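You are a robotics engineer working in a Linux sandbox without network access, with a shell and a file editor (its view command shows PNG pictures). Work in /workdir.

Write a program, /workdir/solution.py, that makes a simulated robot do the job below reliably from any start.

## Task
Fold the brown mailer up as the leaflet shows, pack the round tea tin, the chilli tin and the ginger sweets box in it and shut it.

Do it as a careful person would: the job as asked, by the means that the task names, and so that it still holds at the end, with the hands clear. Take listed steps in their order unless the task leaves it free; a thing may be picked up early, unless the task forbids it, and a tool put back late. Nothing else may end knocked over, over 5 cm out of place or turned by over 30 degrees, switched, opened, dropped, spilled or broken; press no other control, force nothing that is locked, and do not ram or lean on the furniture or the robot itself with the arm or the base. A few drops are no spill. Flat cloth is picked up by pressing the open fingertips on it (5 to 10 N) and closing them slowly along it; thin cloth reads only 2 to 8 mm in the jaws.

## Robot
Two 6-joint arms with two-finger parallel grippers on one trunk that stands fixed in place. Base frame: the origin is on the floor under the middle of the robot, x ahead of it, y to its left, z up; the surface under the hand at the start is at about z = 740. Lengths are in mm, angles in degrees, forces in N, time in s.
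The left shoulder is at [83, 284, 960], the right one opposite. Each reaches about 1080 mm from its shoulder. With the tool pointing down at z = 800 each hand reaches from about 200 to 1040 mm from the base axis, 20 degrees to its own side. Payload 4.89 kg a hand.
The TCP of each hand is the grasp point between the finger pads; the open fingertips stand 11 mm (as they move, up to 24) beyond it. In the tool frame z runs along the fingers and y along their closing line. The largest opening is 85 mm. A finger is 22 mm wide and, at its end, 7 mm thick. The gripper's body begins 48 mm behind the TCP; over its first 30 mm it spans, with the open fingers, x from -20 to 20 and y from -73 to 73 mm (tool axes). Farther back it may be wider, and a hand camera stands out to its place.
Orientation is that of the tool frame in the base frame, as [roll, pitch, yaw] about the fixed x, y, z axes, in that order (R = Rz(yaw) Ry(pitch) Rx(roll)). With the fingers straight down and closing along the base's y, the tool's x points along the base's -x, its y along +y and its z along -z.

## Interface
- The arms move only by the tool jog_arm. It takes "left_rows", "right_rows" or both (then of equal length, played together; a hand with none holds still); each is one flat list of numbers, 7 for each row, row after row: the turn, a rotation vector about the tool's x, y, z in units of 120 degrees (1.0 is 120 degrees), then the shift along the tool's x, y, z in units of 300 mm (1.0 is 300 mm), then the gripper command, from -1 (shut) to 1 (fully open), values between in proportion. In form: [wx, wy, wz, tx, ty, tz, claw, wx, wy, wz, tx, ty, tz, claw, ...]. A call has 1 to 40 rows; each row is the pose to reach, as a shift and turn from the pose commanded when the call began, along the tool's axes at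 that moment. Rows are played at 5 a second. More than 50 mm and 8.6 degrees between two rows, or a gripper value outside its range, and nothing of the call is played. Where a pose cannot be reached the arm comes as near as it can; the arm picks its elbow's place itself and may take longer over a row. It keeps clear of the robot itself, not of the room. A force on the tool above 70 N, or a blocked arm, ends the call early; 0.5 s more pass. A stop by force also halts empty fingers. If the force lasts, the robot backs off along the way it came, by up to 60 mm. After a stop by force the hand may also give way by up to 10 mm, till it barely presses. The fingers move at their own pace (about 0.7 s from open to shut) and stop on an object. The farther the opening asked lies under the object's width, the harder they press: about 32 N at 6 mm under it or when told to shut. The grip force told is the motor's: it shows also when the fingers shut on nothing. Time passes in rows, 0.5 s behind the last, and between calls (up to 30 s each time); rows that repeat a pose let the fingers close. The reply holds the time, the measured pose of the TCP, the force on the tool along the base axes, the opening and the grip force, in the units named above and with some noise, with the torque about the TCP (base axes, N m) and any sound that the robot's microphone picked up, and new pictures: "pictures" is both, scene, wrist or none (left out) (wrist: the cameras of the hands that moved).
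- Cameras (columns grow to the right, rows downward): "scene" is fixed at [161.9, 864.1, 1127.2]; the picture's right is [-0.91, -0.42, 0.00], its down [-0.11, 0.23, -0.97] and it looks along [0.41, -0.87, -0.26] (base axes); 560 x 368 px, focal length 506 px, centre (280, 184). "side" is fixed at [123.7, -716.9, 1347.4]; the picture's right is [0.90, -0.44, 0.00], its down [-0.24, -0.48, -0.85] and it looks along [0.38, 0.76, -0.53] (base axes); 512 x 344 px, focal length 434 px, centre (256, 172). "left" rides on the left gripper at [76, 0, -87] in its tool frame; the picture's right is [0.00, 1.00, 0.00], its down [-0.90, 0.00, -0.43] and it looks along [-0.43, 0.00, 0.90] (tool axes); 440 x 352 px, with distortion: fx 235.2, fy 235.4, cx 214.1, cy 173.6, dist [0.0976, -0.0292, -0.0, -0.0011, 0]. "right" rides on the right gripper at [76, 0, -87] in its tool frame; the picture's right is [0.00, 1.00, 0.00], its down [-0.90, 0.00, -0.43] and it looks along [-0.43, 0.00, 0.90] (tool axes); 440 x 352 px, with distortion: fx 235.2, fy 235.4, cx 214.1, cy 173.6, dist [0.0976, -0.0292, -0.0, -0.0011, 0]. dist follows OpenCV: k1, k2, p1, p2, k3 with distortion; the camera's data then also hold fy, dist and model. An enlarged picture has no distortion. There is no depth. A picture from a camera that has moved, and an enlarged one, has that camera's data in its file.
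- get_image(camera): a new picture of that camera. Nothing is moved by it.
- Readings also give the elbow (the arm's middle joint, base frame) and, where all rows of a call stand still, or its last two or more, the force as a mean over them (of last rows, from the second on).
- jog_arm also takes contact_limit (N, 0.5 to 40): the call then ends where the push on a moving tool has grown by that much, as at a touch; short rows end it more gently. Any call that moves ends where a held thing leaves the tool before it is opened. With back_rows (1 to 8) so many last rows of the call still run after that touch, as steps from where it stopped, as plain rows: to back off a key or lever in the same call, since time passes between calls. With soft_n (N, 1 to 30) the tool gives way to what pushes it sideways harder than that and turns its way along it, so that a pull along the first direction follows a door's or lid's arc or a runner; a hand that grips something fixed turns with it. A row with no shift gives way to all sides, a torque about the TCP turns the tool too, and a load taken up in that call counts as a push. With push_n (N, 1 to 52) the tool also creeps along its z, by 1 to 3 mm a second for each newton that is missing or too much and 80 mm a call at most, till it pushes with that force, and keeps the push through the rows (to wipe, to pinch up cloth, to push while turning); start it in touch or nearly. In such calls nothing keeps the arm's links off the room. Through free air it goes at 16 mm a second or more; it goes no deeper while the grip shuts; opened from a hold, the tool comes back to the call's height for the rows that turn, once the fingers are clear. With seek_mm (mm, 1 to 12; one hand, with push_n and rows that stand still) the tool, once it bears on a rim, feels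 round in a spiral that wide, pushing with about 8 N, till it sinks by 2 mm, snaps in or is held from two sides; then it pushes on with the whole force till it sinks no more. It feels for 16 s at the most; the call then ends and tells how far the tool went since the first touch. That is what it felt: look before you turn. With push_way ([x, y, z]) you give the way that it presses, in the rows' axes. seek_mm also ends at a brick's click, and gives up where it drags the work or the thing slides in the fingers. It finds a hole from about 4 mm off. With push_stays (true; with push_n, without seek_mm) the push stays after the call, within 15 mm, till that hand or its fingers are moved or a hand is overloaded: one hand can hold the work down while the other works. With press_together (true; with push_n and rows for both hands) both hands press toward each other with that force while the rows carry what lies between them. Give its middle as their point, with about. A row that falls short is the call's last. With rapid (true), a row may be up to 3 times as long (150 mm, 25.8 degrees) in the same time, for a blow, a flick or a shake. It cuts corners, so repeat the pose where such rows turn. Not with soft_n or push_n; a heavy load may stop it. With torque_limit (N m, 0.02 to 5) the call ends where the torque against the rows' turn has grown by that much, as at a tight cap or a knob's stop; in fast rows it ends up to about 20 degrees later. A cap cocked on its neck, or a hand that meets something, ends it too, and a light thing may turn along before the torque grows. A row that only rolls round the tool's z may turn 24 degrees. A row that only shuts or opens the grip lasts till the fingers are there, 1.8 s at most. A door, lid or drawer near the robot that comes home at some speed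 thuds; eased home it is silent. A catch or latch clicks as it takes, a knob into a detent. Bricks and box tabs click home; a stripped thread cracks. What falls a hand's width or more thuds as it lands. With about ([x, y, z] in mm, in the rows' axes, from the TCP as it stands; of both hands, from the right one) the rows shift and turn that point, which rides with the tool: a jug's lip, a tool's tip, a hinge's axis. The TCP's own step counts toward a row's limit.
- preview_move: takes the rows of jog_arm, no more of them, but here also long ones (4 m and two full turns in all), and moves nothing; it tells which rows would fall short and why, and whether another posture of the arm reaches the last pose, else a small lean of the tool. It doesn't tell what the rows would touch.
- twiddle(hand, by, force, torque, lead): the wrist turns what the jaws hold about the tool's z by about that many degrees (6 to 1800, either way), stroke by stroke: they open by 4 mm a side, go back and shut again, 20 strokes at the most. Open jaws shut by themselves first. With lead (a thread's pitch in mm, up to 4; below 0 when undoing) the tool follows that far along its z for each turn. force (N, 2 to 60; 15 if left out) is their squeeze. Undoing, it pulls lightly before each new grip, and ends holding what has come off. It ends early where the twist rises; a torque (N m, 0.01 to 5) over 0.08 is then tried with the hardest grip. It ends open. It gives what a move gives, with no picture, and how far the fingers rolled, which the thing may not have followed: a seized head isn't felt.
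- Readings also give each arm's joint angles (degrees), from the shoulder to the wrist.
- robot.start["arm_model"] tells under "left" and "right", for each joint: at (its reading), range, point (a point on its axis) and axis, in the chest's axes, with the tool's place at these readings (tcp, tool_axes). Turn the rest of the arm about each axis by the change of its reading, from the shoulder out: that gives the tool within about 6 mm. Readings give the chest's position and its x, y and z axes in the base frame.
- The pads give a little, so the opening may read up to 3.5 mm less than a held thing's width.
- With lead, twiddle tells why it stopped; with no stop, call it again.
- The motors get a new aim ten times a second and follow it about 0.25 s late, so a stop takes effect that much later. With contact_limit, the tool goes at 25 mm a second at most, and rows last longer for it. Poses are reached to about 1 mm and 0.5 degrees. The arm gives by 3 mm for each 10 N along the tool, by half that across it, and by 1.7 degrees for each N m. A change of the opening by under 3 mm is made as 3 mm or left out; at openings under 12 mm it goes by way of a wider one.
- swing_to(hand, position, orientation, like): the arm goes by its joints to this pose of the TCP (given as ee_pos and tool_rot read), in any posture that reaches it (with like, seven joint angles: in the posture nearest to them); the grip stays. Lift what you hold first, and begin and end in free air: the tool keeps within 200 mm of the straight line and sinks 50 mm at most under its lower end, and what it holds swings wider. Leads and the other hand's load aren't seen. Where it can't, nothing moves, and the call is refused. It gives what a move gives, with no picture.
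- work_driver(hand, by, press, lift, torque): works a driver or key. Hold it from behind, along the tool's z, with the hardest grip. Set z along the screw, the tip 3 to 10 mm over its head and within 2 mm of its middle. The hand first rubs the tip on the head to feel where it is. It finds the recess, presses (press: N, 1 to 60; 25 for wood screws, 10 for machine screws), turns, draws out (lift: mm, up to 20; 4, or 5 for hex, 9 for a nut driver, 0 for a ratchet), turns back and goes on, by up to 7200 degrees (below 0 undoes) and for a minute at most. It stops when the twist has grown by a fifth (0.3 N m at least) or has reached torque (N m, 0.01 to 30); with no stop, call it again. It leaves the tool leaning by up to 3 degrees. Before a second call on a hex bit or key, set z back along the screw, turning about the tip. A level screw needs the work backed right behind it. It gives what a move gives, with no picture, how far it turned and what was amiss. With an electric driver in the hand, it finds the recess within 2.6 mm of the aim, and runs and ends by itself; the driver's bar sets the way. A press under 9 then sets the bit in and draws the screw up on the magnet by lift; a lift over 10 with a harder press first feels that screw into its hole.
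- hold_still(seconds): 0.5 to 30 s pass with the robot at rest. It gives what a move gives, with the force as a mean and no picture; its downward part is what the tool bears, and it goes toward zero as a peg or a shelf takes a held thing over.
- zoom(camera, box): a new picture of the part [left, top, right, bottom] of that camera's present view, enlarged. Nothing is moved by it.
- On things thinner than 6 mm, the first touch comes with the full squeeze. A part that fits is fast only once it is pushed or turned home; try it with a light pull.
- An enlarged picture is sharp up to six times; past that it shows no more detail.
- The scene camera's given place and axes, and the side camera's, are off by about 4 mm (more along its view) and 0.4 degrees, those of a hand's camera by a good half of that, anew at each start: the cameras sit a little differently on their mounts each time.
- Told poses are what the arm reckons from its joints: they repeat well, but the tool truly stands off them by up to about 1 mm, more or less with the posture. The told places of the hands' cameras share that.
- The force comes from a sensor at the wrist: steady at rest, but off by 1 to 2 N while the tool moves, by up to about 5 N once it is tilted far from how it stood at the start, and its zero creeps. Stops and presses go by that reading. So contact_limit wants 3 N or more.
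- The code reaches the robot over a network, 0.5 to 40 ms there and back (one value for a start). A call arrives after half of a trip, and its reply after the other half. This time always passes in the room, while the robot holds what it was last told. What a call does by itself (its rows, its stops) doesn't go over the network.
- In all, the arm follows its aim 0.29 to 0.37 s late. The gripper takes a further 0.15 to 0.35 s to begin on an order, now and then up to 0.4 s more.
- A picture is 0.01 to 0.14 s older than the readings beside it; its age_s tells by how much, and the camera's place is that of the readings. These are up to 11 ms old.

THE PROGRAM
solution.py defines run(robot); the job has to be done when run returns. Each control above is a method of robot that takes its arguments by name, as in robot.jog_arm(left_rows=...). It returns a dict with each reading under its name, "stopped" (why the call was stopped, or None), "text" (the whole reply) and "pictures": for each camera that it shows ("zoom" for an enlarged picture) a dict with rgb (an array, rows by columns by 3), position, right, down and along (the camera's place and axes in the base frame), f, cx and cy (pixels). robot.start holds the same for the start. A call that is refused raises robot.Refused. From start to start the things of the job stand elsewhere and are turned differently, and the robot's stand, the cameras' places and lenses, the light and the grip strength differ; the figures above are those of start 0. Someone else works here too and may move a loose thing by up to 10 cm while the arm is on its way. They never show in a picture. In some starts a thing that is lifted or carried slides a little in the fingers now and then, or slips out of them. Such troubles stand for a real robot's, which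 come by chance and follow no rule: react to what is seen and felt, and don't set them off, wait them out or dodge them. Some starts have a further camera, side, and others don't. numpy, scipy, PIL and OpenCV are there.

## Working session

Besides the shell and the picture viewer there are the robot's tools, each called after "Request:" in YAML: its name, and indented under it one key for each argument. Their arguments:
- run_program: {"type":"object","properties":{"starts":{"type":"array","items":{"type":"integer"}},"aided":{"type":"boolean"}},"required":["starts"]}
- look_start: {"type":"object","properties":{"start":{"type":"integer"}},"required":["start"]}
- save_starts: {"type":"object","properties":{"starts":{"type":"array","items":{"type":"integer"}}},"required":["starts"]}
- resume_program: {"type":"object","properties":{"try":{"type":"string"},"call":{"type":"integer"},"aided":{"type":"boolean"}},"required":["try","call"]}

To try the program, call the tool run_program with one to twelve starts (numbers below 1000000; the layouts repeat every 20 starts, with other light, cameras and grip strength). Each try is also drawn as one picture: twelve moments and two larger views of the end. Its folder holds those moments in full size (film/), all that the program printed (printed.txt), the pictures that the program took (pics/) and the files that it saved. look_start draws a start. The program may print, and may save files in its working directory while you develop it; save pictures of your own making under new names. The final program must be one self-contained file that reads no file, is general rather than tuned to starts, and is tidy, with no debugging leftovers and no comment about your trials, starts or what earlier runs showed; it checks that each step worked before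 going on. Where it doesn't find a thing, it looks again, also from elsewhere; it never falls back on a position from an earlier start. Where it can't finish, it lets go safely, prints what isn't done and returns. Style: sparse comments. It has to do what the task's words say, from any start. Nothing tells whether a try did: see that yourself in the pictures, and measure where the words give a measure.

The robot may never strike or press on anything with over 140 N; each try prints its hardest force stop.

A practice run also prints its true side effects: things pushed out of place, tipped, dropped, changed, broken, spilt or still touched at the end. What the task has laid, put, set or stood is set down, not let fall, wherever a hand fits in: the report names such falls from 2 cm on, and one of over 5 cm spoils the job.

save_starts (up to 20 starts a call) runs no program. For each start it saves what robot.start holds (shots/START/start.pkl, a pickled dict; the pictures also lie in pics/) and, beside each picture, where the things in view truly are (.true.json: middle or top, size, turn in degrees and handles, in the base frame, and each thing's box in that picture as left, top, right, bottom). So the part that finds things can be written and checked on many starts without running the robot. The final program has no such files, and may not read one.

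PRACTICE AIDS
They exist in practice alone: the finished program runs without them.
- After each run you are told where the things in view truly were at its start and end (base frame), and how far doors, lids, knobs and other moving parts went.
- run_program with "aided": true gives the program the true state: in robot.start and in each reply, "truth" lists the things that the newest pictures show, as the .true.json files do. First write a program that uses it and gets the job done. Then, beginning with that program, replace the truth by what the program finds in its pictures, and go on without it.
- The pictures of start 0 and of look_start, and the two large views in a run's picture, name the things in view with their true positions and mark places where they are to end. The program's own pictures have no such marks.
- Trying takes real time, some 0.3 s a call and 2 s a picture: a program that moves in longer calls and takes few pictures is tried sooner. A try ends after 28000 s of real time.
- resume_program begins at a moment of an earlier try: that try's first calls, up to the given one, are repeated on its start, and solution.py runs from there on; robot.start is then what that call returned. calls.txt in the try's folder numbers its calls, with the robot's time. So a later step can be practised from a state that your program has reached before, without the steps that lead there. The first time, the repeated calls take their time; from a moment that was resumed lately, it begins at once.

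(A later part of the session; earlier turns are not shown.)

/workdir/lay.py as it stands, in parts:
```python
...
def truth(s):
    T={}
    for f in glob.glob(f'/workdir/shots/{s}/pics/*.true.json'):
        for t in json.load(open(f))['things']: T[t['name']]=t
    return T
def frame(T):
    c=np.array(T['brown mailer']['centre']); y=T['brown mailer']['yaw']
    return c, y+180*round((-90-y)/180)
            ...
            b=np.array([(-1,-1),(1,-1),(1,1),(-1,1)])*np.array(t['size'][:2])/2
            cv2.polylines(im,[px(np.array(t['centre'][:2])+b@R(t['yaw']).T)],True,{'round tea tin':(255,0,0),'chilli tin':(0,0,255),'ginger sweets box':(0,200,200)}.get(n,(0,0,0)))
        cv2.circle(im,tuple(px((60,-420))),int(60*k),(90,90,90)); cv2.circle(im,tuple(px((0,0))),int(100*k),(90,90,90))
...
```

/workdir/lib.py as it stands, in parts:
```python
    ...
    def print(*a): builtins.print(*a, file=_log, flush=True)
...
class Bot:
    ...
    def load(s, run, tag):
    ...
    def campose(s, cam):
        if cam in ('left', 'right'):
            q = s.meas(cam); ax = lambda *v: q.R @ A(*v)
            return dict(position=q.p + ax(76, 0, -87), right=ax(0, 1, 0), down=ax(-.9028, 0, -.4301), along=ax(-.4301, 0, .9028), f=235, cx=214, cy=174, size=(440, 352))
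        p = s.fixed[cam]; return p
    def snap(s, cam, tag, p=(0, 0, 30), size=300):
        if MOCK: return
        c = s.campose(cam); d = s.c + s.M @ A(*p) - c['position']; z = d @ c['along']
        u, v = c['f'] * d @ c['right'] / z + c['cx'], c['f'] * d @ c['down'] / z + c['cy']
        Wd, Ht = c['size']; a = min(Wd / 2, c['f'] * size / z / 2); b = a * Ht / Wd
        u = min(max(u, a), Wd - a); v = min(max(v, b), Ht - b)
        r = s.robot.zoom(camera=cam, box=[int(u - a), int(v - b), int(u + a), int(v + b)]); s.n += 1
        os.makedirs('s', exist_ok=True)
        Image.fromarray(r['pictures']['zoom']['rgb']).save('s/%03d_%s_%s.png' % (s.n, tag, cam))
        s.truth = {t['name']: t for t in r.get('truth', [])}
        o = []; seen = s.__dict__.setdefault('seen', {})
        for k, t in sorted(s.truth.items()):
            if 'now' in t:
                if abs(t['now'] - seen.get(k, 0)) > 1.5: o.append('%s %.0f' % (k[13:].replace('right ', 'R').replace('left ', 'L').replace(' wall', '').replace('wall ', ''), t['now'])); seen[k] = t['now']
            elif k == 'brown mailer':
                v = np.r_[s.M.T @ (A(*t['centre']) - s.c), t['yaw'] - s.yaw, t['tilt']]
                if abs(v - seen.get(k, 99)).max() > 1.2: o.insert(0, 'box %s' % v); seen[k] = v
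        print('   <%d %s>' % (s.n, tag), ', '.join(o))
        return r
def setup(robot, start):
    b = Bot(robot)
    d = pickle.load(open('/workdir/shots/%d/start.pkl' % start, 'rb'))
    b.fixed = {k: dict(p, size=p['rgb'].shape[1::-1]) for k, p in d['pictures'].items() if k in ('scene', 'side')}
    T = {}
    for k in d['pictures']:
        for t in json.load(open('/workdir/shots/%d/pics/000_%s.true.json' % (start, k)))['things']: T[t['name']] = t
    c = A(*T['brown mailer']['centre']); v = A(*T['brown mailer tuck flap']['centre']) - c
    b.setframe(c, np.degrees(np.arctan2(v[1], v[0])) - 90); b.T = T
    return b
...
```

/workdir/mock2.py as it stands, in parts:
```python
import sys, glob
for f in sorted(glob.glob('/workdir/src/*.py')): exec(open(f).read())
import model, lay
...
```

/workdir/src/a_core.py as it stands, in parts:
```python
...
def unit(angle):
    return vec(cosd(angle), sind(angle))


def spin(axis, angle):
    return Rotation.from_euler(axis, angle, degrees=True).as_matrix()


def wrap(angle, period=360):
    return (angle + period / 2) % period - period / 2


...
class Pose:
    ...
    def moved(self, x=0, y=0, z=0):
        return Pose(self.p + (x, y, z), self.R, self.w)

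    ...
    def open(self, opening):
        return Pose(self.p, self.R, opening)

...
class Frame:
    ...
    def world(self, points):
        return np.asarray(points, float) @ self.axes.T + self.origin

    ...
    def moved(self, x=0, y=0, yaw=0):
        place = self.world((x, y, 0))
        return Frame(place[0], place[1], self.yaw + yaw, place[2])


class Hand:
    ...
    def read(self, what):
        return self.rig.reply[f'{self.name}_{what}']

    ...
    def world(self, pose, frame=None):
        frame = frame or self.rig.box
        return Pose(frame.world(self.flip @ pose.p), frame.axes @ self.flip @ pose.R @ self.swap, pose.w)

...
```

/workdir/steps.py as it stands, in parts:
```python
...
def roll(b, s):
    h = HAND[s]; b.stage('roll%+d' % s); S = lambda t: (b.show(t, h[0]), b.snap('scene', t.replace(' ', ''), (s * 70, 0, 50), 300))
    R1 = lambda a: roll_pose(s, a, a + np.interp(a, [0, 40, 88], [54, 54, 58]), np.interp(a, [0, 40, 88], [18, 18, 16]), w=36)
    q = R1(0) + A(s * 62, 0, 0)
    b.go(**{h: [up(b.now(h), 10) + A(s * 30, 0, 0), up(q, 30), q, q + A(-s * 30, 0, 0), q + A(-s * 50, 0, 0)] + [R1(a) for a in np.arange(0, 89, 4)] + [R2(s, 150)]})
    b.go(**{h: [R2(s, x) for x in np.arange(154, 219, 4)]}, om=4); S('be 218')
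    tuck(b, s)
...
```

```bash
cd /workdir && cat > src/b_see.py <<'E'


# Right half of the blank. Panel: parent, a point of its crease, the crease's axis, outline.
EAR = [(85, 57), (134.7, 57), (134.7, 94.7), (110, 108.7), (85, 110.7)]
PANELS = {
    'base': (None, (0, 0), (1, 0), [(0, -54), (88, -54), (88, 54), (0, 54)]),
    'front': ('base', (0, -54), (-1, 0), [(0, -54), (85, -54), (85, -112.7), (10.5, -112.7), (7, -105), (0, -102)]),
    'back': ('base', (0, 54), (1, 0), [(0, 54), (85, 54), (85, 113), (0, 113)]),
    'front_ear': ('front', (85, 0), (0, -1), [(x, -y) for x, y in EAR]),
    'back_ear': ('back', (85, 0), (0, -1), EAR),
    'outer': ('base', (88, 0), (0, -1), [(88, -55.3), (147.3, -55.3), (147.3, 55.3), (88, 55.3)]),
    'top': ('outer', (147.3, 0), (0, -1), [(147.3, -52), (154, -52), (154, 52), (147.3, 52)]),
    'inner': ('top', (154, 0), (0, -1), [(154, -51), (211, -48.3), (211, 48.3), (154, 51)]),
    'lid': ('back', (0, 113), (1, 0), [(0, 113), (77, 113), (77, 217.3), (0, 217.3)]),
    'wing': ('lid', (77, 0), (0, -1), [(77, 116), (105, 130), (126.7, 160), (126.7, 193.5), (77, 210.5)]),
    'flap': ('lid', (0, 217.3), (1, 0), [(0, 217.3), (72.3, 217.3), (72.3, 255), (60, 270), (0, 270)]),
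}
FLAT = {}
WALLS = dict(front=88, back=90)
TRAY = dict(front=90, back=90, front_ear=90, back_ear=90, outer=90, top=90, inner=90)
SHUT = dict(TRAY, lid=90, wing=90, flap=90)


def panels(folds):
    placed, shapes = {None: (np.eye(3), np.zeros(3))}, {}
    for name, (parent, point, axis, outline) in PANELS.items():
        R0, t0 = placed[parent]
        R, point = Rotation.from_rotvec(vec(*axis, 0) * folds.get(name, 0), degrees=True).as_matrix(), vec(*point, 1.5)
        R, t = placed[name] = R0 @ R, t0 + R0 @ (point - R @ point)
        half = np.c_[outline, np.full(len(outline), 1.5)] @ R.T + t
        shapes[name, 1], shapes[name, -1] = half, half * (-1, 1, 1)
    return shapes


def edge_points(polygons, spacing=4):
    return np.vstack([np.linspace(a, b, int(np.linalg.norm(b - a) / spacing) + 1, endpoint=False)
                      for polygon in polygons for a, b in zip(polygon, np.roll(polygon, -1, 0))])


def distance_to(mask):
    return cv2.distanceTransform((~mask).astype(np.uint8), cv2.DIST_L2, cv2.DIST_MASK_PRECISE)


def grown(mask, size):
    return cv2.dilate(mask.astype(np.uint8), np.ones((size, size), np.uint8)) > 0


class View:
    """A picture with its pixels sorted into table, card and the goods' colours."""
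    FINE = 2

    def __init__(self, camera, picture):
        self.camera, self.picture = camera, picture
        self.axes = np.array([picture[k] for k in ('right', 'down', 'along')], float)
        rgb = cv2.GaussianBlur(np.float32(picture['rgb']), (0, 0), 0.7)
        rgb = cv2.resize(rgb, None, fx=self.FINE, fy=self.FINE, interpolation=cv2.INTER_LINEAR) + 1
        self.size = rgb.shape[:2]
        green = (rgb[..., 1] > 1.06 * rgb[..., 0]) & (rgb[..., 1] > 1.04 * rgb[..., 2]) & (rgb[..., 1] > 60)
        if green.mean() > 0.02:
            cast = np.median(rgb[green], 0) / (120, 145, 127)
            rgb = np.float32(rgb * cast[1] / cast)
        r, g, b = cv2.split(rgb)
        hue, saturation, value = cv2.split(cv2.cvtColor(rgb, cv2.COLOR_RGB2HSV))
        lit, warmth = value > 45, (2 * r - g - b) / (r + g + b)
        self.table = lit & (hue > 45) & (hue < 175) & (saturation > 0.07) & (warmth < 0.07) & (g > b)
        self.card = lit & (hue > 17) & (hue < 70) & (warmth >= 0.07) & (saturation > 0.15)
        self.colours = {
            'blue': lit & (hue > 200) & (hue < 255) & (saturation > 0.25),
            'red': lit & ((hue < 14) | (hue > 340)) & (saturation > 0.3),
            'yellow': lit & (hue > 40) & (hue < 70) & (saturation > 0.3) & (g - b > 0.28 * g),
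        }
        self.to_card, self.to_table = distance_to(self.card) / self.FINE, distance_to(self.table) / self.FINE

    def project(self, points, fix):
        """Pixels of the fine picture; fix is the camera's shift and turn on its mount."""
        seen = ((points - self.picture['position']) @ self.axes.T - fix[:3]) @ Rotation.from_rotvec(fix[3:], degrees=True).as_matrix()
        x, y = np.clip(seen[:, :2] / np.maximum(seen[:, 2:], 1), -1.4, 1.4).T
        dist = self.picture.get('dist')
        k1, k2, p1, p2, k3 = np.zeros(5) if dist is None else dist
        r2 = x * x + y * y
        scale = 1 + k1 * r2 + k2 * np.minimum(r2, 1.7) ** 2 + k3 * r2 ** 3
        x, y = x * scale + 2 * p1 * x * y + p2 * (r2 + 2 * x * x), y * scale + p1 * (r2 + 2 * y * y) + 2 * p2 * x * y
        f = self.picture['f']
        return np.c_[f * x + self.picture['cx'], self.picture.get('fy', f) * y + self.picture['cy']] * self.FINE - 0.5

    def inside(self, pixels, margin=3):
        return ((pixels > margin) & (pixels < vec(*self.size[::-1]) - 1 - margin)).all(1)

    def sample(self, image, pixels, order=1):
        return map_coordinates(image, pixels.T[::-1], order=order, mode='nearest')

    def drawn(self, polygons, fix):
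        mask = np.zeros(self.size, np.uint8)
        for polygon in polygons:
            pixels = np.int32(self.project(edge_points([polygon], 20), fix) * 16)
            cv2.fillPoly(mask, [pixels], 1, shift=4)
        return mask > 0


class Plan:
    """The table from above, pieced together from several views."""
    CELL, CORNER, SHAPE = 4.0, vec(60, -800), (230, 350)

    def __init__(self, views, fixes):
        cells = self.CORNER + self.CELL * np.indices(self.SHAPE).reshape(2, -1).T
        points = np.c_[cells, np.full(len(cells), TABLE)]
        self.card, self.table = np.zeros((2, *self.SHAPE), np.float32)
        for view in views:
            pixels = view.project(points, fixes[view.camera])
            weight = view.inside(pixels) * (1 if view.camera in ('left', 'right') else 0.3)
            self.card += (view.sample(view.card, pixels, 0) * weight).reshape(self.SHAPE)
            self.table += (view.sample(view.table, pixels, 0) * weight).reshape(self.SHAPE)

    def cell(self, point):
        return tuple(np.clip(np.int32(np.round((point[:2] - self.CORNER) / self.CELL)), 0, np.array(self.SHAPE) - 1))

    def find_blank(self):
        votes = np.pad(np.float32(np.sign(self.card - self.table)), 80)
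        best = (0, None)
        for yaw in range(-180, 180, 4):
            shape = np.zeros((161, 161), np.uint8)
            for polygon in panels(FLAT).values():
                cv2.fillPoly(shape, [np.int32((polygon @ spin('z', yaw).T)[:, 1::-1] / self.CELL * 16 + 80 * 16)], 1, shift=4)
            template = np.float32(2.0 * shape - grown(shape, 11))
            score = cv2.matchTemplate(votes, template, cv2.TM_CCORR) / np.abs(template).sum()
            if score.max() > best[0]:
                place = self.CORNER + self.CELL * vec(*np.unravel_index(score.argmax(), score.shape))
                best = (score.max(), Frame(*place, yaw))
        return best[1] if best[0] > 0.45 else None


def fit_mailer(views, fixes, folds, frame, calibrate=False):
    """Lays the mailer's outline on the border between card and table. Returns the frame and the share that agrees."""
    shapes = panels(folds)
    loose = ('lid', 'wing', 'flap', 'front_ear', 'back_ear') if folds and 'lid' not in folds else ()
    points = edge_points([polygon for (name, _), polygon in shapes.items() if name not in loose])
    cameras = sorted({view.camera for view in views}) if calibrate else []
    spread = np.r_[1e3, 1e3, 1e3, 1.0, np.tile([2, 2, 2, 0.2, 0.2, 0.2], len(cameras))]
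    state = np.zeros(len(spread))

    def unpack(state):
        found = dict(fixes, **{camera: state[4 + 6 * i:10 + 6 * i] for i, camera in enumerate(cameras)})
        return frame.moved(*state[:3]), found

    def gaps(state):
        place, found = unpack(state)
        return np.concatenate([view.sample(border, view.project(place.world(rim), found[view.camera])) - state[3]
                               for view, border, rim in zip(views, borders, rims)])

    borders = [view.to_card - view.to_table for view in views]
    for scale in (8, 3, 1, 0.5):
        place, found = unpack(state)
        rims = []
        for view in views:
            fix = found[view.camera]
            pixels = view.project(place.world(points), fix)
            depth = view.sample(distance_to(~view.drawn([place.world(p) for p in shapes.values()], fix)), pixels)
            clear = np.minimum(view.sample(view.to_card, pixels), view.sample(view.to_table, pixels)) < 1
            rims.append(points[view.inside(pixels, 8) & (depth < 2.2) & clear])
        if sum(map(len, rims)) < 25:
            return frame, 0.0

        def residuals(state):
            gap = gaps(state) / scale
            return np.r_[np.sign(gap) * np.sqrt(np.log1p(gap ** 2)) * min(1, scale), state / spread]

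        state = least_squares(lambda s: residuals(s - 100), state + 100, diff_step=1e-3, x_scale=np.minimum(spread, 1), max_nfev=25).x - 100
    place, found = unpack(state)
    share = np.mean(np.abs(gaps(state)) < 1.5)
    if calibrate and share > 0.6:
        fixes.update(found)
    return place, share


class Good:
    def __init__(self, name, colour, length, width, height):
        self.name, self.colour, self.width, self.height, self.round = name, colour, width, height, length == width
        ring = unit(np.arange(0, 360, 10)).T * width / 2 if self.round else vec((1, 1), (1, -1), (-1, -1), (-1, 1)) * (width, length) / 2
        self.corners = np.vstack([np.c_[ring, np.full(len(ring), z)] for z in (0.5, height - 0.5)])
        self.radius = np.linalg.norm(ring, axis=1).max()
        self.frame = None

    def find(self, view, fix, floor=0):
        """The best fitting blob of its colour as (misfit in mm, frame), or None. A box's long side is the frame's Y."""
        mask = cv2.morphologyEx(np.uint8(view.colours[self.colour]), cv2.MORPH_OPEN, np.ones((5, 5), np.uint8))
        mask = cv2.morphologyEx(mask, cv2.MORPH_CLOSE, np.ones((9, 9), np.uint8))
        ways, found = unit(np.arange(0, 360, 15)), []
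        for contour in cv2.findContours(mask, cv2.RETR_EXTERNAL, cv2.CHAIN_APPROX_NONE)[0]:
            pixels = np.float64(contour[:, 0])
            if not view.inside(pixels).all():
                continue
            ray = vec(*((pixels.mean(0) / view.FINE - (view.picture['cx'], view.picture['cy'])) / view.picture['f']), 1) @ view.axes
            depth = (TABLE + floor + self.height / 2 - view.picture['position'][2]) / ray[2]
            per_pixel = depth / view.picture['f'] / view.FINE
            if depth < 0 or not 0.5 < cv2.contourArea(contour) * per_pixel ** 2 / (np.pi * self.radius * self.width / 2) < 3:
                continue
            x, y, _ = view.picture['position'] + depth * ray

            def gaps(s):
                outline = view.project(Frame(s[0], s[1], s[2], TABLE + floor).world(self.corners), fix)
                return ((outline @ ways).max(0) - (pixels @ ways).max(0)) * per_pixel + s[3]

            for yaw in (-90,) if self.round else (-150, -90, -30):
                fit = least_squares(lambda s: np.r_[gaps(s), s[3], 1e-3 * (s[2] - yaw)], (x, y, yaw, 0), loss='soft_l1')
                found.append((np.abs(gaps(fit.x)).mean(), Frame(*fit.x[:2], wrap(fit.x[2] + 90, 180) - 90, TABLE + floor)))
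        return min(found, key=lambda item: item[0], default=None)
E
cat > t4.py <<'E'
import sys, glob, pickle, time
for f in sorted(glob.glob('/workdir/src/*.py')): exec(open(f).read())
import lay
G=[Good('round tea tin','blue',49,49,22),Good('chilli tin','red',43,43,24),Good('ginger sweets box','yellow',70,42,20)]
ims=[]
for s in map(int,sys.argv[1:]):
    d=pickle.load(open('shots/%d/start.pkl'%s,'rb')); T=lay.truth(s); c,yaw=lay.frame(T); t=time.time()
    V={k:View(k,p) for k,p in d['pictures'].items()}; fx={k:np.zeros(6) for k in V}
    f=Plan(V.values(),fx).find_blank(); o='%d '%s
    if f is None: o+='NONE'
    else:
        o+='coarse %s %.0f'%(np.round(f.origin[:2]-c[:2]),f.yaw-yaw)
        for k in ('right','scene'):
            g,sh=fit_mailer([V[k]],fx,FLAT,f); o+=' | %s %s %.1f sh %.2f'%(k[0],np.round(g.origin[:2]-c[:2],1),g.yaw-yaw,sh)
    for g in G:
        for k in ('left','right'):
            r=g.find(V[k],fx[k])
            if r: o+=' | %s:%s m%.1f %s'%(k[0],g.name[:2],r[0],np.round(r[1].origin[:2]-T[g.name]['centre'][:2],1))+('' if g.round else ' %.0f'%wrap(r[1].yaw+90-T[g.name]['yaw'],180))
    print(o,'t%.1f'%(time.time()-t))
    for k in ('left','right'):
        v=V[k]; m=np.zeros((*v.size,3),np.uint8); m[v.table]=(0,110,0); m[v.card]=(170,110,50); m[v.colours['blue']]=(0,0,255); m[v.colours['red']]=(255,0,0); m[v.colours['yellow']]=(255,255,0)
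        ims.append(np.vstack([cv2.resize(v.picture['rgb'],(220,176),interpolation=cv2.INTER_AREA),cv2.resize(m,(220,176),interpolation=cv2.INTER_AREA)]))
while len(ims)%8: ims.append(ims[0]*0)
cv2.imwrite('v/m.png',np.vstack([np.hstack(ims[i:i+8]) for i in range(0,len(ims),8)])[...,::-1])
E
python3 t4.py 0 1 2 3 4 5 6 7 8 9 10 11 12 13 14 15 16 17 18 19
```

```text
0 coarse [3. 6.] -2 | r [-0.2  1.4] 0.2 sh 0.83 | s [ 0.5 14.2] 0.5 sh 0.76 | l:gi m0.5 [-2.8 -3.8] 0 t0.5
1 coarse [2. 3.] 0 | r [ 2.4 -1.3] 0.4 sh 0.87 | s [-1.   4.8] 0.1 sh 0.81 | l:gi m0.5 [5.  0.3] -0 t0.4
2 coarse [0. 1.] 1 | r [-3.6 -0. ] 0.4 sh 0.93 | s [3.9 6.2] 0.5 sh 0.75 | l:ro m0.2 [-0.3  1.4] | l:ch m0.3 [1.  1.2] | l:gi m0.9 [ 1.8 -0.2] -1 t0.4
3 coarse [ 1. -6.] 4 | r [-1.5 -0.1] 0.9 sh 0.80 | s [  0.7 -19.4] 0.2 sh 0.59 | l:ch m0.6 [-1.8  2.7] | l:gi m0.4 [-3.1  4.1] -1 t0.4
4 coarse [-1.  0.] 0 | r [0.4 2.6] -0.3 sh 0.89 | s [  4.6 -20.5] -0.5 sh 0.77 | l:gi m0.6 [-1.   1.2] -1 t0.4
5 coarse [0. 3.] -1 | r [3.  1.4] -0.4 sh 0.90 | s [-4.2 10. ] -0.0 sh 0.70 t0.4
6 coarse [-1.  0.] -1 | r [ 0.2 -2.9] 0.3 sh 0.77 | s [  2.4 -17.4] -0.4 sh 0.80 | l:ch m0.7 [1.3 1.9] | l:gi m0.6 [1.5 4.6] 1 t0.4
7 coarse [4. 4.] -2 | r [ 2.8 -2.2] 0.1 sh 0.92 | s [ 0.8 -2.4] 0.2 sh 0.79 | l:ch m0.3 [3.1 1.4] | l:gi m0.6 [4.5 0.6] -1 t0.4
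8 coarse [4. 3.] -1 | r [2.6 2.1] -0.4 sh 0.79 | s [ 9.5 -9.7] -0.4 sh 0.75 t0.4
9 coarse [-4.  2.] -2 | r [-0.5 -2. ] -0.3 sh 0.94 | s [-1.  -0.1] -0.7 sh 0.74 | l:gi m3.3 [-2.2 -1.9] -3 t0.4
10 coarse [-3.  1.] -2 | r [-0.6  3.7] -0.6 sh 0.91 | s [  3.3 -13.1] -0.4 sh 0.79 | l:gi m0.5 [-4.  -1.5] -1 t0.4
11 coarse [ 1. -2.] 0 | r [1.6 2.6] -0.4 sh 0.77 | s [-2.2 -8.8] 0.0 sh 0.72 | l:ch m0.5 [0.5 1.3] | l:gi m0.5 [1.3 0.8] 0 t0.4
12 coarse [1. 2.] -2 | r [ 0.9 -2.7] -0.2 sh 0.78 | s [-2.6  3.9] 0.2 sh 0.77 | l:ch m0.2 [ 0.3 -0.8] | l:gi m0.4 [ 1.3 -1.1] -1 t0.4
13 coarse [0. 0.] 1 | r [-0.8 -0.6] 0.4 sh 0.92 | s [ 3.2 14.1] 0.5 sh 0.74 | l:gi m0.5 [2.2 0.9] 1 t0.4
14 coarse [-1.  3.] 0 | r [-1.9  0.5] 0.3 sh 0.81 | s [5.2 8.3] 0.4 sh 0.79 | l:ch m0.5 [-0.6 -0.6] | l:gi m3.0 [4.1 3.8] -8 t0.4
15 coarse [-1. -3.] 2 | r [184.  102.2] -11.2 sh 0.03 | s [1.5 0. ] -0.1 sh 0.76 | l:ch m0.2 [-0.7 -1. ] | l:gi m0.5 [-0.6 -1.9] 0 t0.4
16 coarse [1. 5.] -1 | r [1.4 0.9] -0.5 sh 0.80 | s [-2.2 15.1] -0.4 sh 0.75 t0.4
17 coarse [ 0. -4.] 1 | r [-1.  -0.5] 0.1 sh 0.77 | s [-6.4  0.7] 0.0 sh 0.78 | l:ch m0.4 [ 2.3 -0.7] | l:gi m1.6 [ 0.9 -2.3] 1 t0.4
18 coarse [ 0. -1.] 0 | r [ 1.4 -0.7] 0.4 sh 0.74 | s [-1.7 -3.3] 0.2 sh 0.87 | l:ch m0.4 [-0.6  1.4] | l:gi m0.6 [-1.6  1.8] -0 t0.4
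19 coarse [1. 3.] -1 | r [-0.8 -3.4] 0.4 sh 0.87 | s [-2.2 11.9] 1.0 sh 0.78 | l:ch m0.5 [-2.8 -0.5] | l:gi m2.9 [ 3.1 -2.1] -14 t0.4
```

View /workdir/v/m.png

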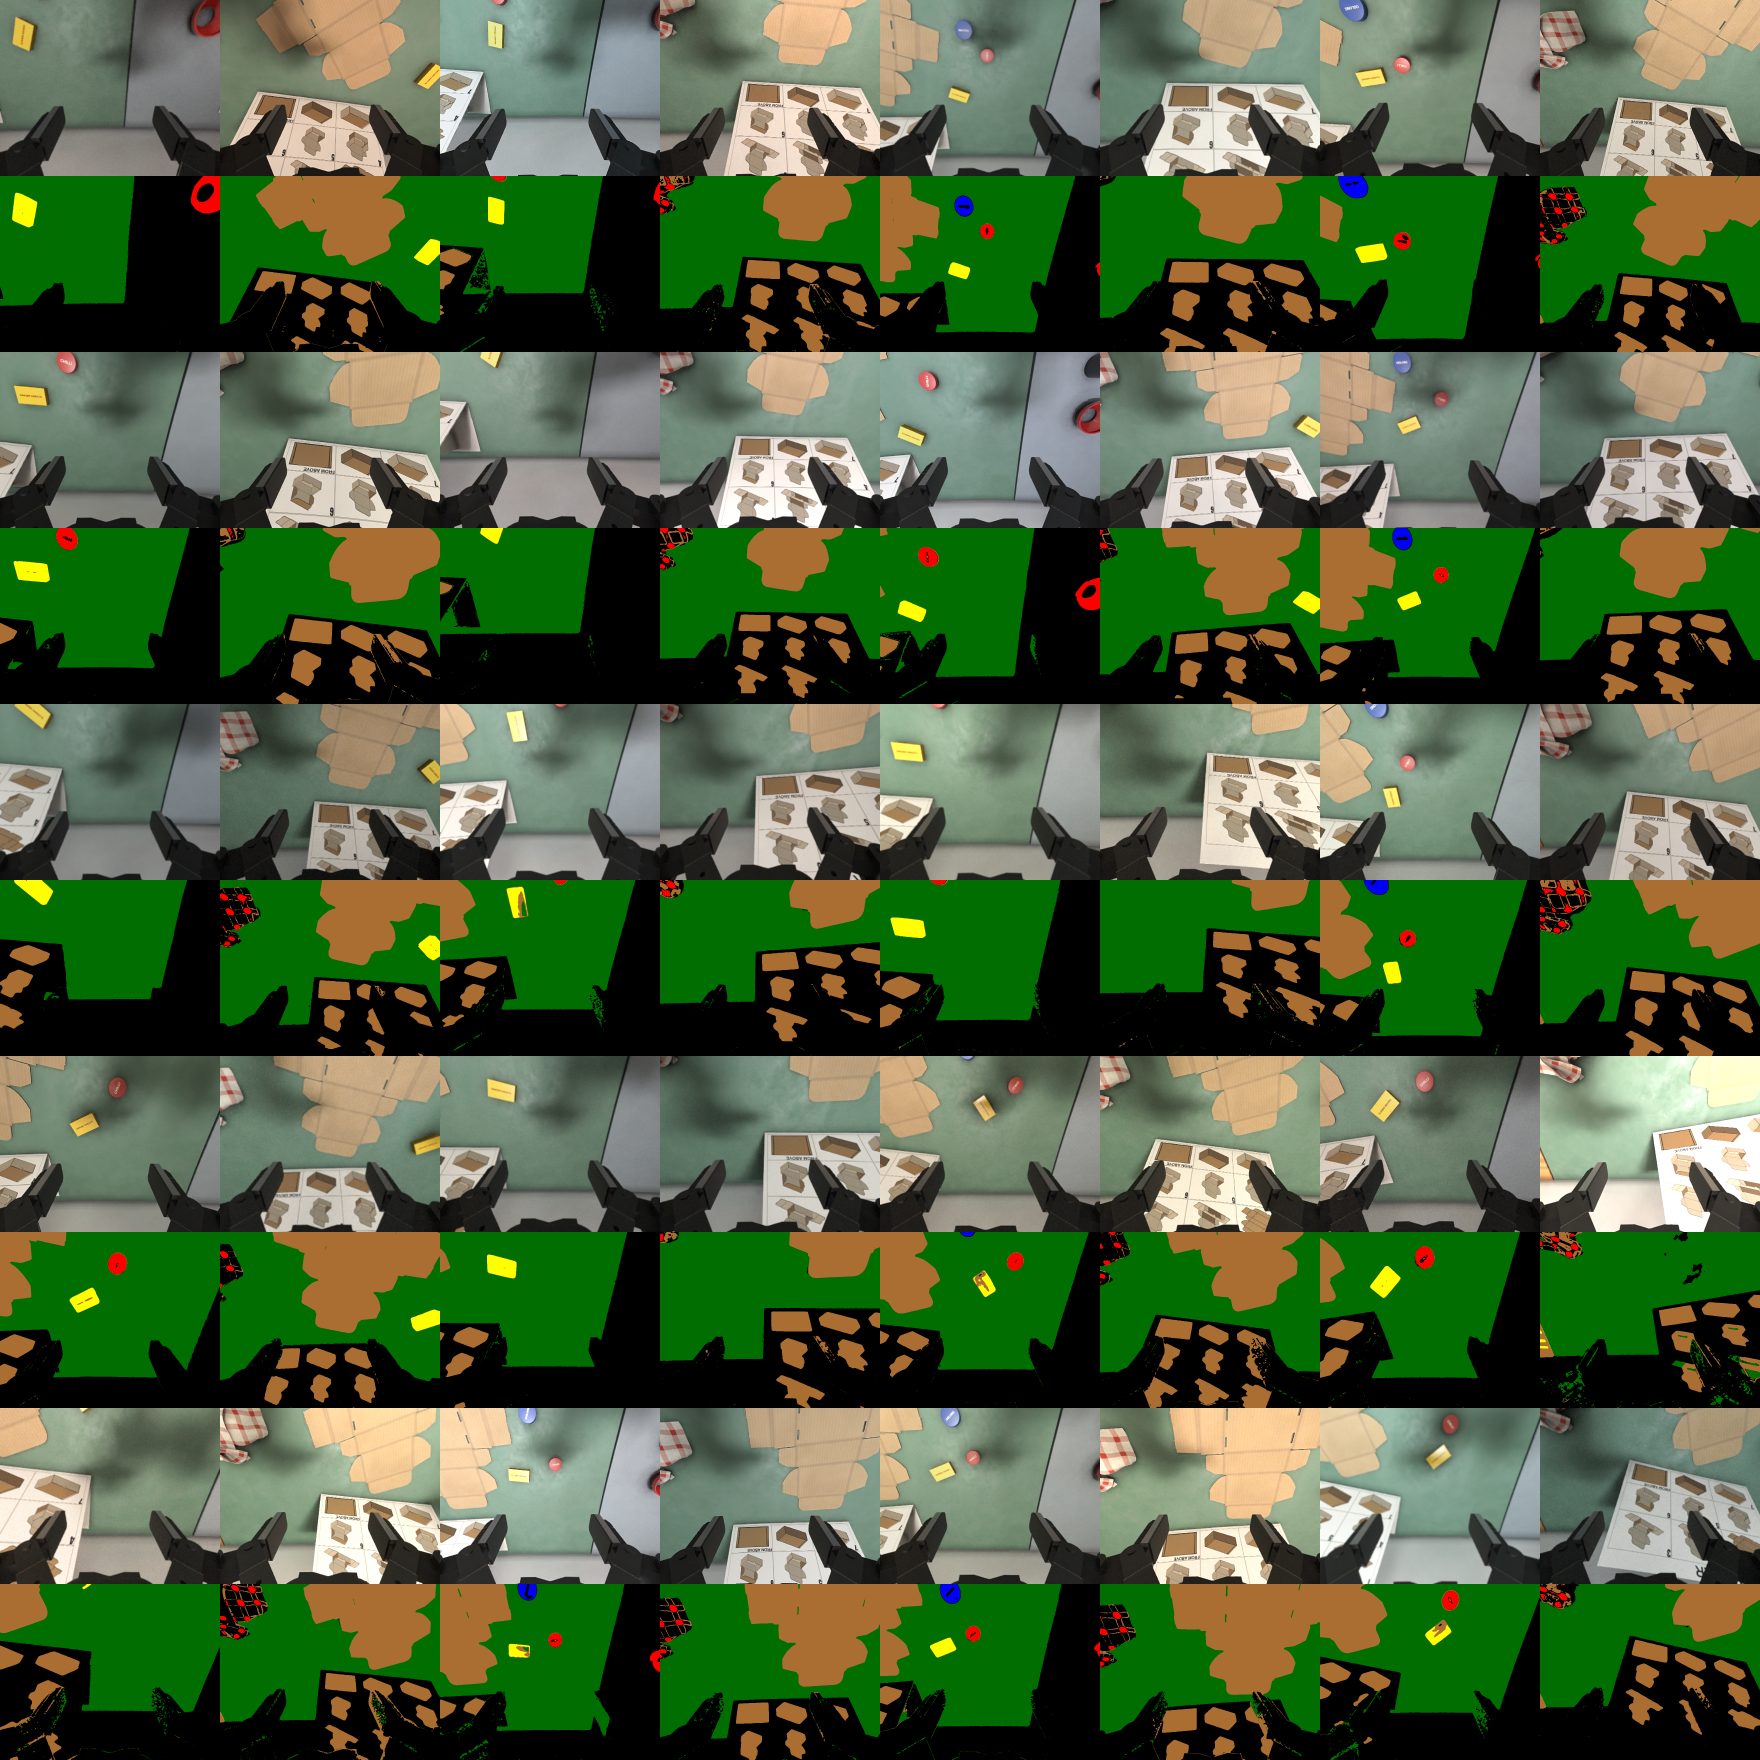

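Request:
save_starts:
  starts: [35,55,75,95,22,23,26,27,29,31,32,34,37,38,39,42,47,49,51,54]

```text
shots/35: start.pkl, pics/000_scene.true.json, pics/000_right.true.json, pics/000_left.true.json, pics/000_side.true.json
shots/55: start.pkl, pics/000_scene.true.json, pics/000_right.true.json, pics/000_left.true.json, pics/000_side.true.json
shots/75: start.pkl, pics/000_scene.true.json, pics/000_right.true.json, pics/000_left.true.json, pics/000_side.true.json
shots/95: start.pkl, pics/000_scene.true.json, pics/000_right.true.json, pics/000_left.true.json, pics/000_side.true.json
shots/22: start.pkl, pics/000_scene.true.json, pics/000_right.true.json, pics/000_left.true.json, pics/000_side.true.json
shots/23: start.pkl, pics/000_scene.true.json, pics/000_right.true.json, pics/000_left.true.json, pics/000_side.true.json
shots/26: start.pkl, pics/000_scene.true.json, pics/000_right.true.json, pics/000_left.true.json, pics/000_side.true.json
shots/27: start.pkl, pics/000_scene.true.json, pics/000_right.true.json, pics/000_left.true.json, pics/000_side.true.json
shots/29: start.pkl, pics/000_scene.true.json, pics/000_right.true.json, pics/000_left.true.json, pics/000_side.true.json
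shots/31: start.pkl, pics/000_scene.true.json, pics/000_right.true.json, pics/000_left.true.json, pics/000_side.true.json
shots/32: start.pkl, pics/000_scene.true.json, pics/000_right.true.json, pics/000_left.true.json, pics/000_side.true.json
shots/34: start.pkl, pics/000_scene.true.json, pics/000_right.true.json, pics/000_left.true.json, pics/000_side.true.json
shots/37: start.pkl, pics/000_scene.true.json, pics/000_right.true.json, pics/000_left.true.json, pics/000_side.true.json
shots/38: start.pkl, pics/000_scene.true.json, pics/000_right.true.json, pics/000_left.true.json, pics/000_side.true.json
shots/39: start.pkl, pics/000_scene.true.json, pics/000_right.true.json, pics/000_left.true.json, pics/000_side.true.json
shots/42: start.pkl, pics/000_scene.true.json, pics/000_right.true.json, pics/000_left.true.json, pics/000_side.true.json
shots/47: start.pkl, pics/000_scene.true.json, pics/000_right.true.json, pics/000_left.true.json, pics/000_side.true.json
shots/49: start.pkl, pics/000_scene.true.json, pics/000_right.true.json, pics/000_left.true.json, pics/000_side.true.json
shots/51: start.pkl, pics/000_scene.true.json, pics/000_right.true.json, pics/000_left.true.json, pics/000_side.true.json
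shots/54: start.pkl, pics/000_scene.true.json, pics/000_right.true.json, pics/000_left.true.json, pics/000_side.true.json
```

```bash
cd /workdir && python3 - <<'E'
s=open('src/b_see.py').read()
a=s.index("        green = (rgb"); e=s.index("        self.to_card, self.to_table")
s=s[:a]+'''        glare = rgb[..., 0] > 248
        green = (rgb[..., 1] > 1.06 * rgb[..., 0]) & (rgb[..., 1] > 1.04 * rgb[..., 2]) & (rgb[..., 1] > 60) & (rgb[..., 1] < 245)
        if green.mean() > 0.02:
            cast = np.median(rgb[green], 0) / (120, 145, 127)
            rgb = np.float32(rgb * cast[1] / cast)
        r, g, b = cv2.split(rgb)
        hue, saturation, value = cv2.split(cv2.cvtColor(rgb, cv2.COLOR_RGB2HSV))
        lit, warm = value > 45, (r - b) / (r + b) > np.where(glare, 0.035, 0.085)
        self.table = lit & ~warm & (hue > 45) & (hue < 175) & (saturation > 0.07)
        self.card = lit & warm & (hue > 17) & (hue < 110)
        self.colours = {
            'blue': lit & (hue > 200) & (hue < 255) & (saturation > 0.25),
            'red': lit & ((hue < 14) | (hue > 340)) & (saturation > 0.3),
            'yellow': lit & (hue > 40) & (hue < 80) & (g - b > 0.3 * g),
        }
'''+s[e:]
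a=s.index("        mask = cv2.morphologyEx(np.uint8(view.colours"); e=s.index("            pixels = np.float64(contour")
s=s[:a]+'''        ways, found = unit(np.arange(0, 360, 15)), []
        for contour in view.blobs(self.colour):
'''+s[e:]
s=s.replace('''    def drawn(self, polygons, fix):''','''    def blobs(self, colour):
        """Outlines of patches of the colour, and of things on the table that show it in part, as under gloss."""
        for mask in (self.colours[colour], ~self.table):
            mask = cv2.morphologyEx(np.uint8(mask), cv2.MORPH_OPEN, np.ones((5, 5), np.uint8))
            mask = cv2.morphologyEx(mask, cv2.MORPH_CLOSE, np.ones((7, 7), np.uint8))
            for contour in cv2.findContours(mask, cv2.RETR_LIST, cv2.CHAIN_APPROX_NONE)[0]:
                x, y, width, height = cv2.boundingRect(contour)
                if width > 15 and self.colours[colour][y:y + height, x:x + width].mean() > 0.15:
                    yield contour

    def drawn(self, polygons, fix):''')
open('src/b_see.py','w').write(s)
E
python3 t4.py 9 14 15 17 19 35 55 75 95 22 23 26 27 29 31 32 34 37 38 39 42 47 49 51 54 | cut -c1-200; python3 - <<'E'
import pickle,numpy as np,glob
for s in sorted(int(f.split('/')[-1]) for f in glob.glob('/workdir/shots/*')):
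    d=pickle.load(open('/workdir/shots/%d/start.pkl'%s,'rb')); print(s,[int(np.median(p['rgb'][:150,:,1])) for k,p in d['pictures'].items() if k in('left','right')],end='; ')
E
```

```text
9 coarse [-4.  2.] -2 | r [-0.4 -1.9] -0.3 sh 0.94 | s [-1.  -0.4] -0.7 sh 0.73 | l:gi m0.5 [-0.9 -0.5] -1 t0.6
14 coarse [-1.  3.] 0 | r [-2.   0.4] 0.4 sh 0.82 | s [5.2 8.3] 0.4 sh 0.79 | l:ch m0.4 [-0.8 -0.8] | l:gi m0.6 [-0.4 -1.8] 1 t0.6
15 coarse [-1. -3.] 2 | r [0.5 1.1] 1.0 sh 0.97 | s [1.6 0. ] -0.1 sh 0.76 | l:ch m0.2 [-0.7 -1. ] | l:gi m0.4 [-0.6 -2. ] 0 t0.6
17 coarse [ 0. -4.] 1 | r [-0.8 -0.5] 0.1 sh 0.77 | s [-6.4  0.8] -0.0 sh 0.78 | l:ch m0.3 [ 2.2 -0.8] | l:gi m0.4 [ 2.6 -1.7] 0 t0.5
19 coarse [1. 3.] -1 | r [-0.8 -3.4] 0.4 sh 0.88 | s [-2.6 12.8] 0.9 sh 0.78 | l:ch m0.4 [-2.9 -0.6] | l:gi m0.5 [-1.7 -1.3] -1 t0.6
35 coarse [-1. -3.] 2 | r [-1.6  5.6] 0.1 sh 0.82 | s [-0.4 -3.9] 0.4 sh 0.70 | l:ch m0.3 [-0.9 -0.6] | l:gi m1.1 [ 2.4 -3.2] -1 t0.5
55 coarse [ 3. -7.] 2 | r [ 4.1 -1.1] 0.3 sh 0.92 | s [ 11.7 -14.6] 0.4 sh 0.75 | l:ch m0.2 [ 0.6 -1. ] | l:gi m0.4 [ 0.2 -2. ] 0 t0.5
75 coarse [-1.  1.] 2 | r [-2.8  5.8] 0.3 sh 0.97 | s [-1.4  5.5] 0.5 sh 0.76 | l:ch m0.3 [-0.2 -2. ] | l:gi m0.4 [ 0.5 -2.7] 0 t0.5
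95 coarse [3. 5.] -2 | r [-2.4 -2.1] 0.3 sh 0.93 | s [ 4.3 -7.4] -0.0 sh 0.72 t0.4
22 coarse [ 0. -3.] 1 | r [ 0.8 -0.8] 0.5 sh 0.79 | s [  7.5 -14.7] 0.4 sh 0.77 | l:ch m2.2 [116.1 416.6] | l:gi m0.3 [-2.9 -3.8] -0 | r:gi m0.7 [1.5 0.7] -0 t0.6
23 coarse [5. 6.] 0 | r [2.9 3.3] 0.2 sh 0.89 | s [6.  5.5] 0.4 sh 0.75 t0.4
26 coarse [-1.  3.] -1 | r [-4.5  1.8] -0.2 sh 0.91 | s [4.7 6.2] 0.2 sh 0.79 | l:gi m0.5 [ 0.1 -3.5] 1 t0.5
27 coarse [ 0. -4.] 2 | r [-1.3 -0. ] 0.2 sh 0.89 | s [-0.3 -6.2] -0.2 sh 0.75 | l:ro m0.5 [-4.  -0.4] | l:ch m0.2 [-2.8  1.7] | r:ch m4.0 [  26.8 -742.7] | l:gi m0.5 [-1.9  0.4] -1 t0.5
29 coarse [0. 2.] -2 | r [-0.6 -0.3] -0.5 sh 0.92 | s [-1.3 -0.7] -0.8 sh 0.72 t0.5
31 coarse [-3.  2.] 0 | r [-4.7  3.6] -0.2 sh 0.74 | s [ 5.3 19.4] -0.0 sh 0.63 | l:ro m0.5 [ 0.3 -3.8] | r:ro m0.5 [-5.5  4.3] | l:ch m0.5 [ 1.8 -3.6] | l:gi m0.4 [ 2.8 -3.3] 1 | r:gi m0.3 [-5.8  4.4
32 coarse [5. 2.] -2 | r [ 1.3 -2. ] -0.3 sh 0.75 | s [-0.   4.1] -0.4 sh 0.80 | l:ch m0.4 [3.6 4.1] | l:gi m0.5 [4.6 4. ] -1 t0.5
34 coarse [-1. -1.] 0 | r [2.  4.4] 0.3 sh 0.86 | s [ 1.4 -0.4] 0.4 sh 0.81 | l:ch m0.3 [-1.3  1.7] | l:gi m0.5 [-0.1  0.9] 1 t0.5
37 coarse [ 5. -4.] 1 | r [1.5 1.8] -0.3 sh 0.74 | s [ 3.7 -7.8] -0.4 sh 0.80 | l:ch m0.3 [ 4.2 -0.1] | l:gi m0.4 [ 5.5 -0.5] -0 | r:gi m0.6 [3.5 4. ] 0 t0.6
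38 coarse [ 0. -1.] 0 | r [-5.5 -2.6] 0.3 sh 0.87 | s [ 2.8 22.2] 0.5 sh 0.83 | l:ch m0.5 [-0.6 -0.9] | l:gi m0.6 [-0.7 -0.5] 1 t0.6
39 coarse [1. 3.] -1 | r [0.6 1.5] 0.5 sh 0.83 | s [-2.3  5.8] 0.8 sh 0.76 | l:ch m0.2 [-1.8  0.2] | l:gi m0.5 [-0.8 -0.2] -1 t0.5
42 coarse [0. 1.] 1 | r [-2.4 -1.3] 0.7 sh 0.76 | s [-5.7 -0.4] 0.6 sh 0.70 | l:ro m0.5 [-0.6  0.4] | l:ch m0.5 [0.1 0.5] | l:gi m0.8 [0.4 0.4] 1 | r:gi m0.9 [-2.2  0.8] 0 t0.6
47 coarse [ 0. -4.] 2 | r [ 1.  -1.6] 0.1 sh 0.75 | s [-3.9 -2.4] 0.2 sh 0.80 | l:gi m0.6 [-0.7  0.2] 1 t0.5
49 coarse [0. 6.] -2 | r [-3.   0.8] -0.4 sh 0.85 | s [-1.5  8.8] 0.1 sh 0.74 t0.5
51 coarse [ 1. -2.] 0 | r [ 0.9 -4.2] -0.2 sh 0.65 | s [-1.1  7.6] -0.4 sh 0.74 | l:ch m0.4 [1.4 1.8] | l:gi m0.4 [0.5 3.9] -0 t0.5
54 coarse [ 3. -1.] 0 | r [ 0.9 -0.9] 0.2 sh 0.79 | s [-1.8 10.3] 0.4 sh 0.82 | l:ch m0.2 [-0.   1.4] | l:gi m0.5 [0.4 1.9] 0 t0.6
0 [143, 121]; 1 [161, 156]; 2 [154, 144]; 3 [161, 147]; 4 [147, 128]; 5 [157, 141]; 6 [168, 155]; 7 [141, 143]; 8 [122, 117]; 9 [134, 152]; 10 [146, 167]; 11 [138, 158]; 12 [152, 117]; 13 [141, 134]; 14 [161, 145]; 15 [234, 124]; 16 [186, 130]; 17 [158, 181]; 18 [196, 158]; 19 [124, 158]; 22 [151, 159]; 23 [149, 139]; 26 [130, 128]; 27 [138, 137]; 29 [124, 124]; 31 [133, 132]; 32 [164, 134]; 34 [132, 132]; 35 [130, 141]; 37 [152, 124]; 38 [139, 131]; 39 [159, 125]; 42 [173, 159]; 47 [157, 180]; 49 [188, 141]; 51 [201, 159]; 54 [141, 120]; 55 [146, 131]; 75 [131, 139]; 95 [106, 103]; 
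```

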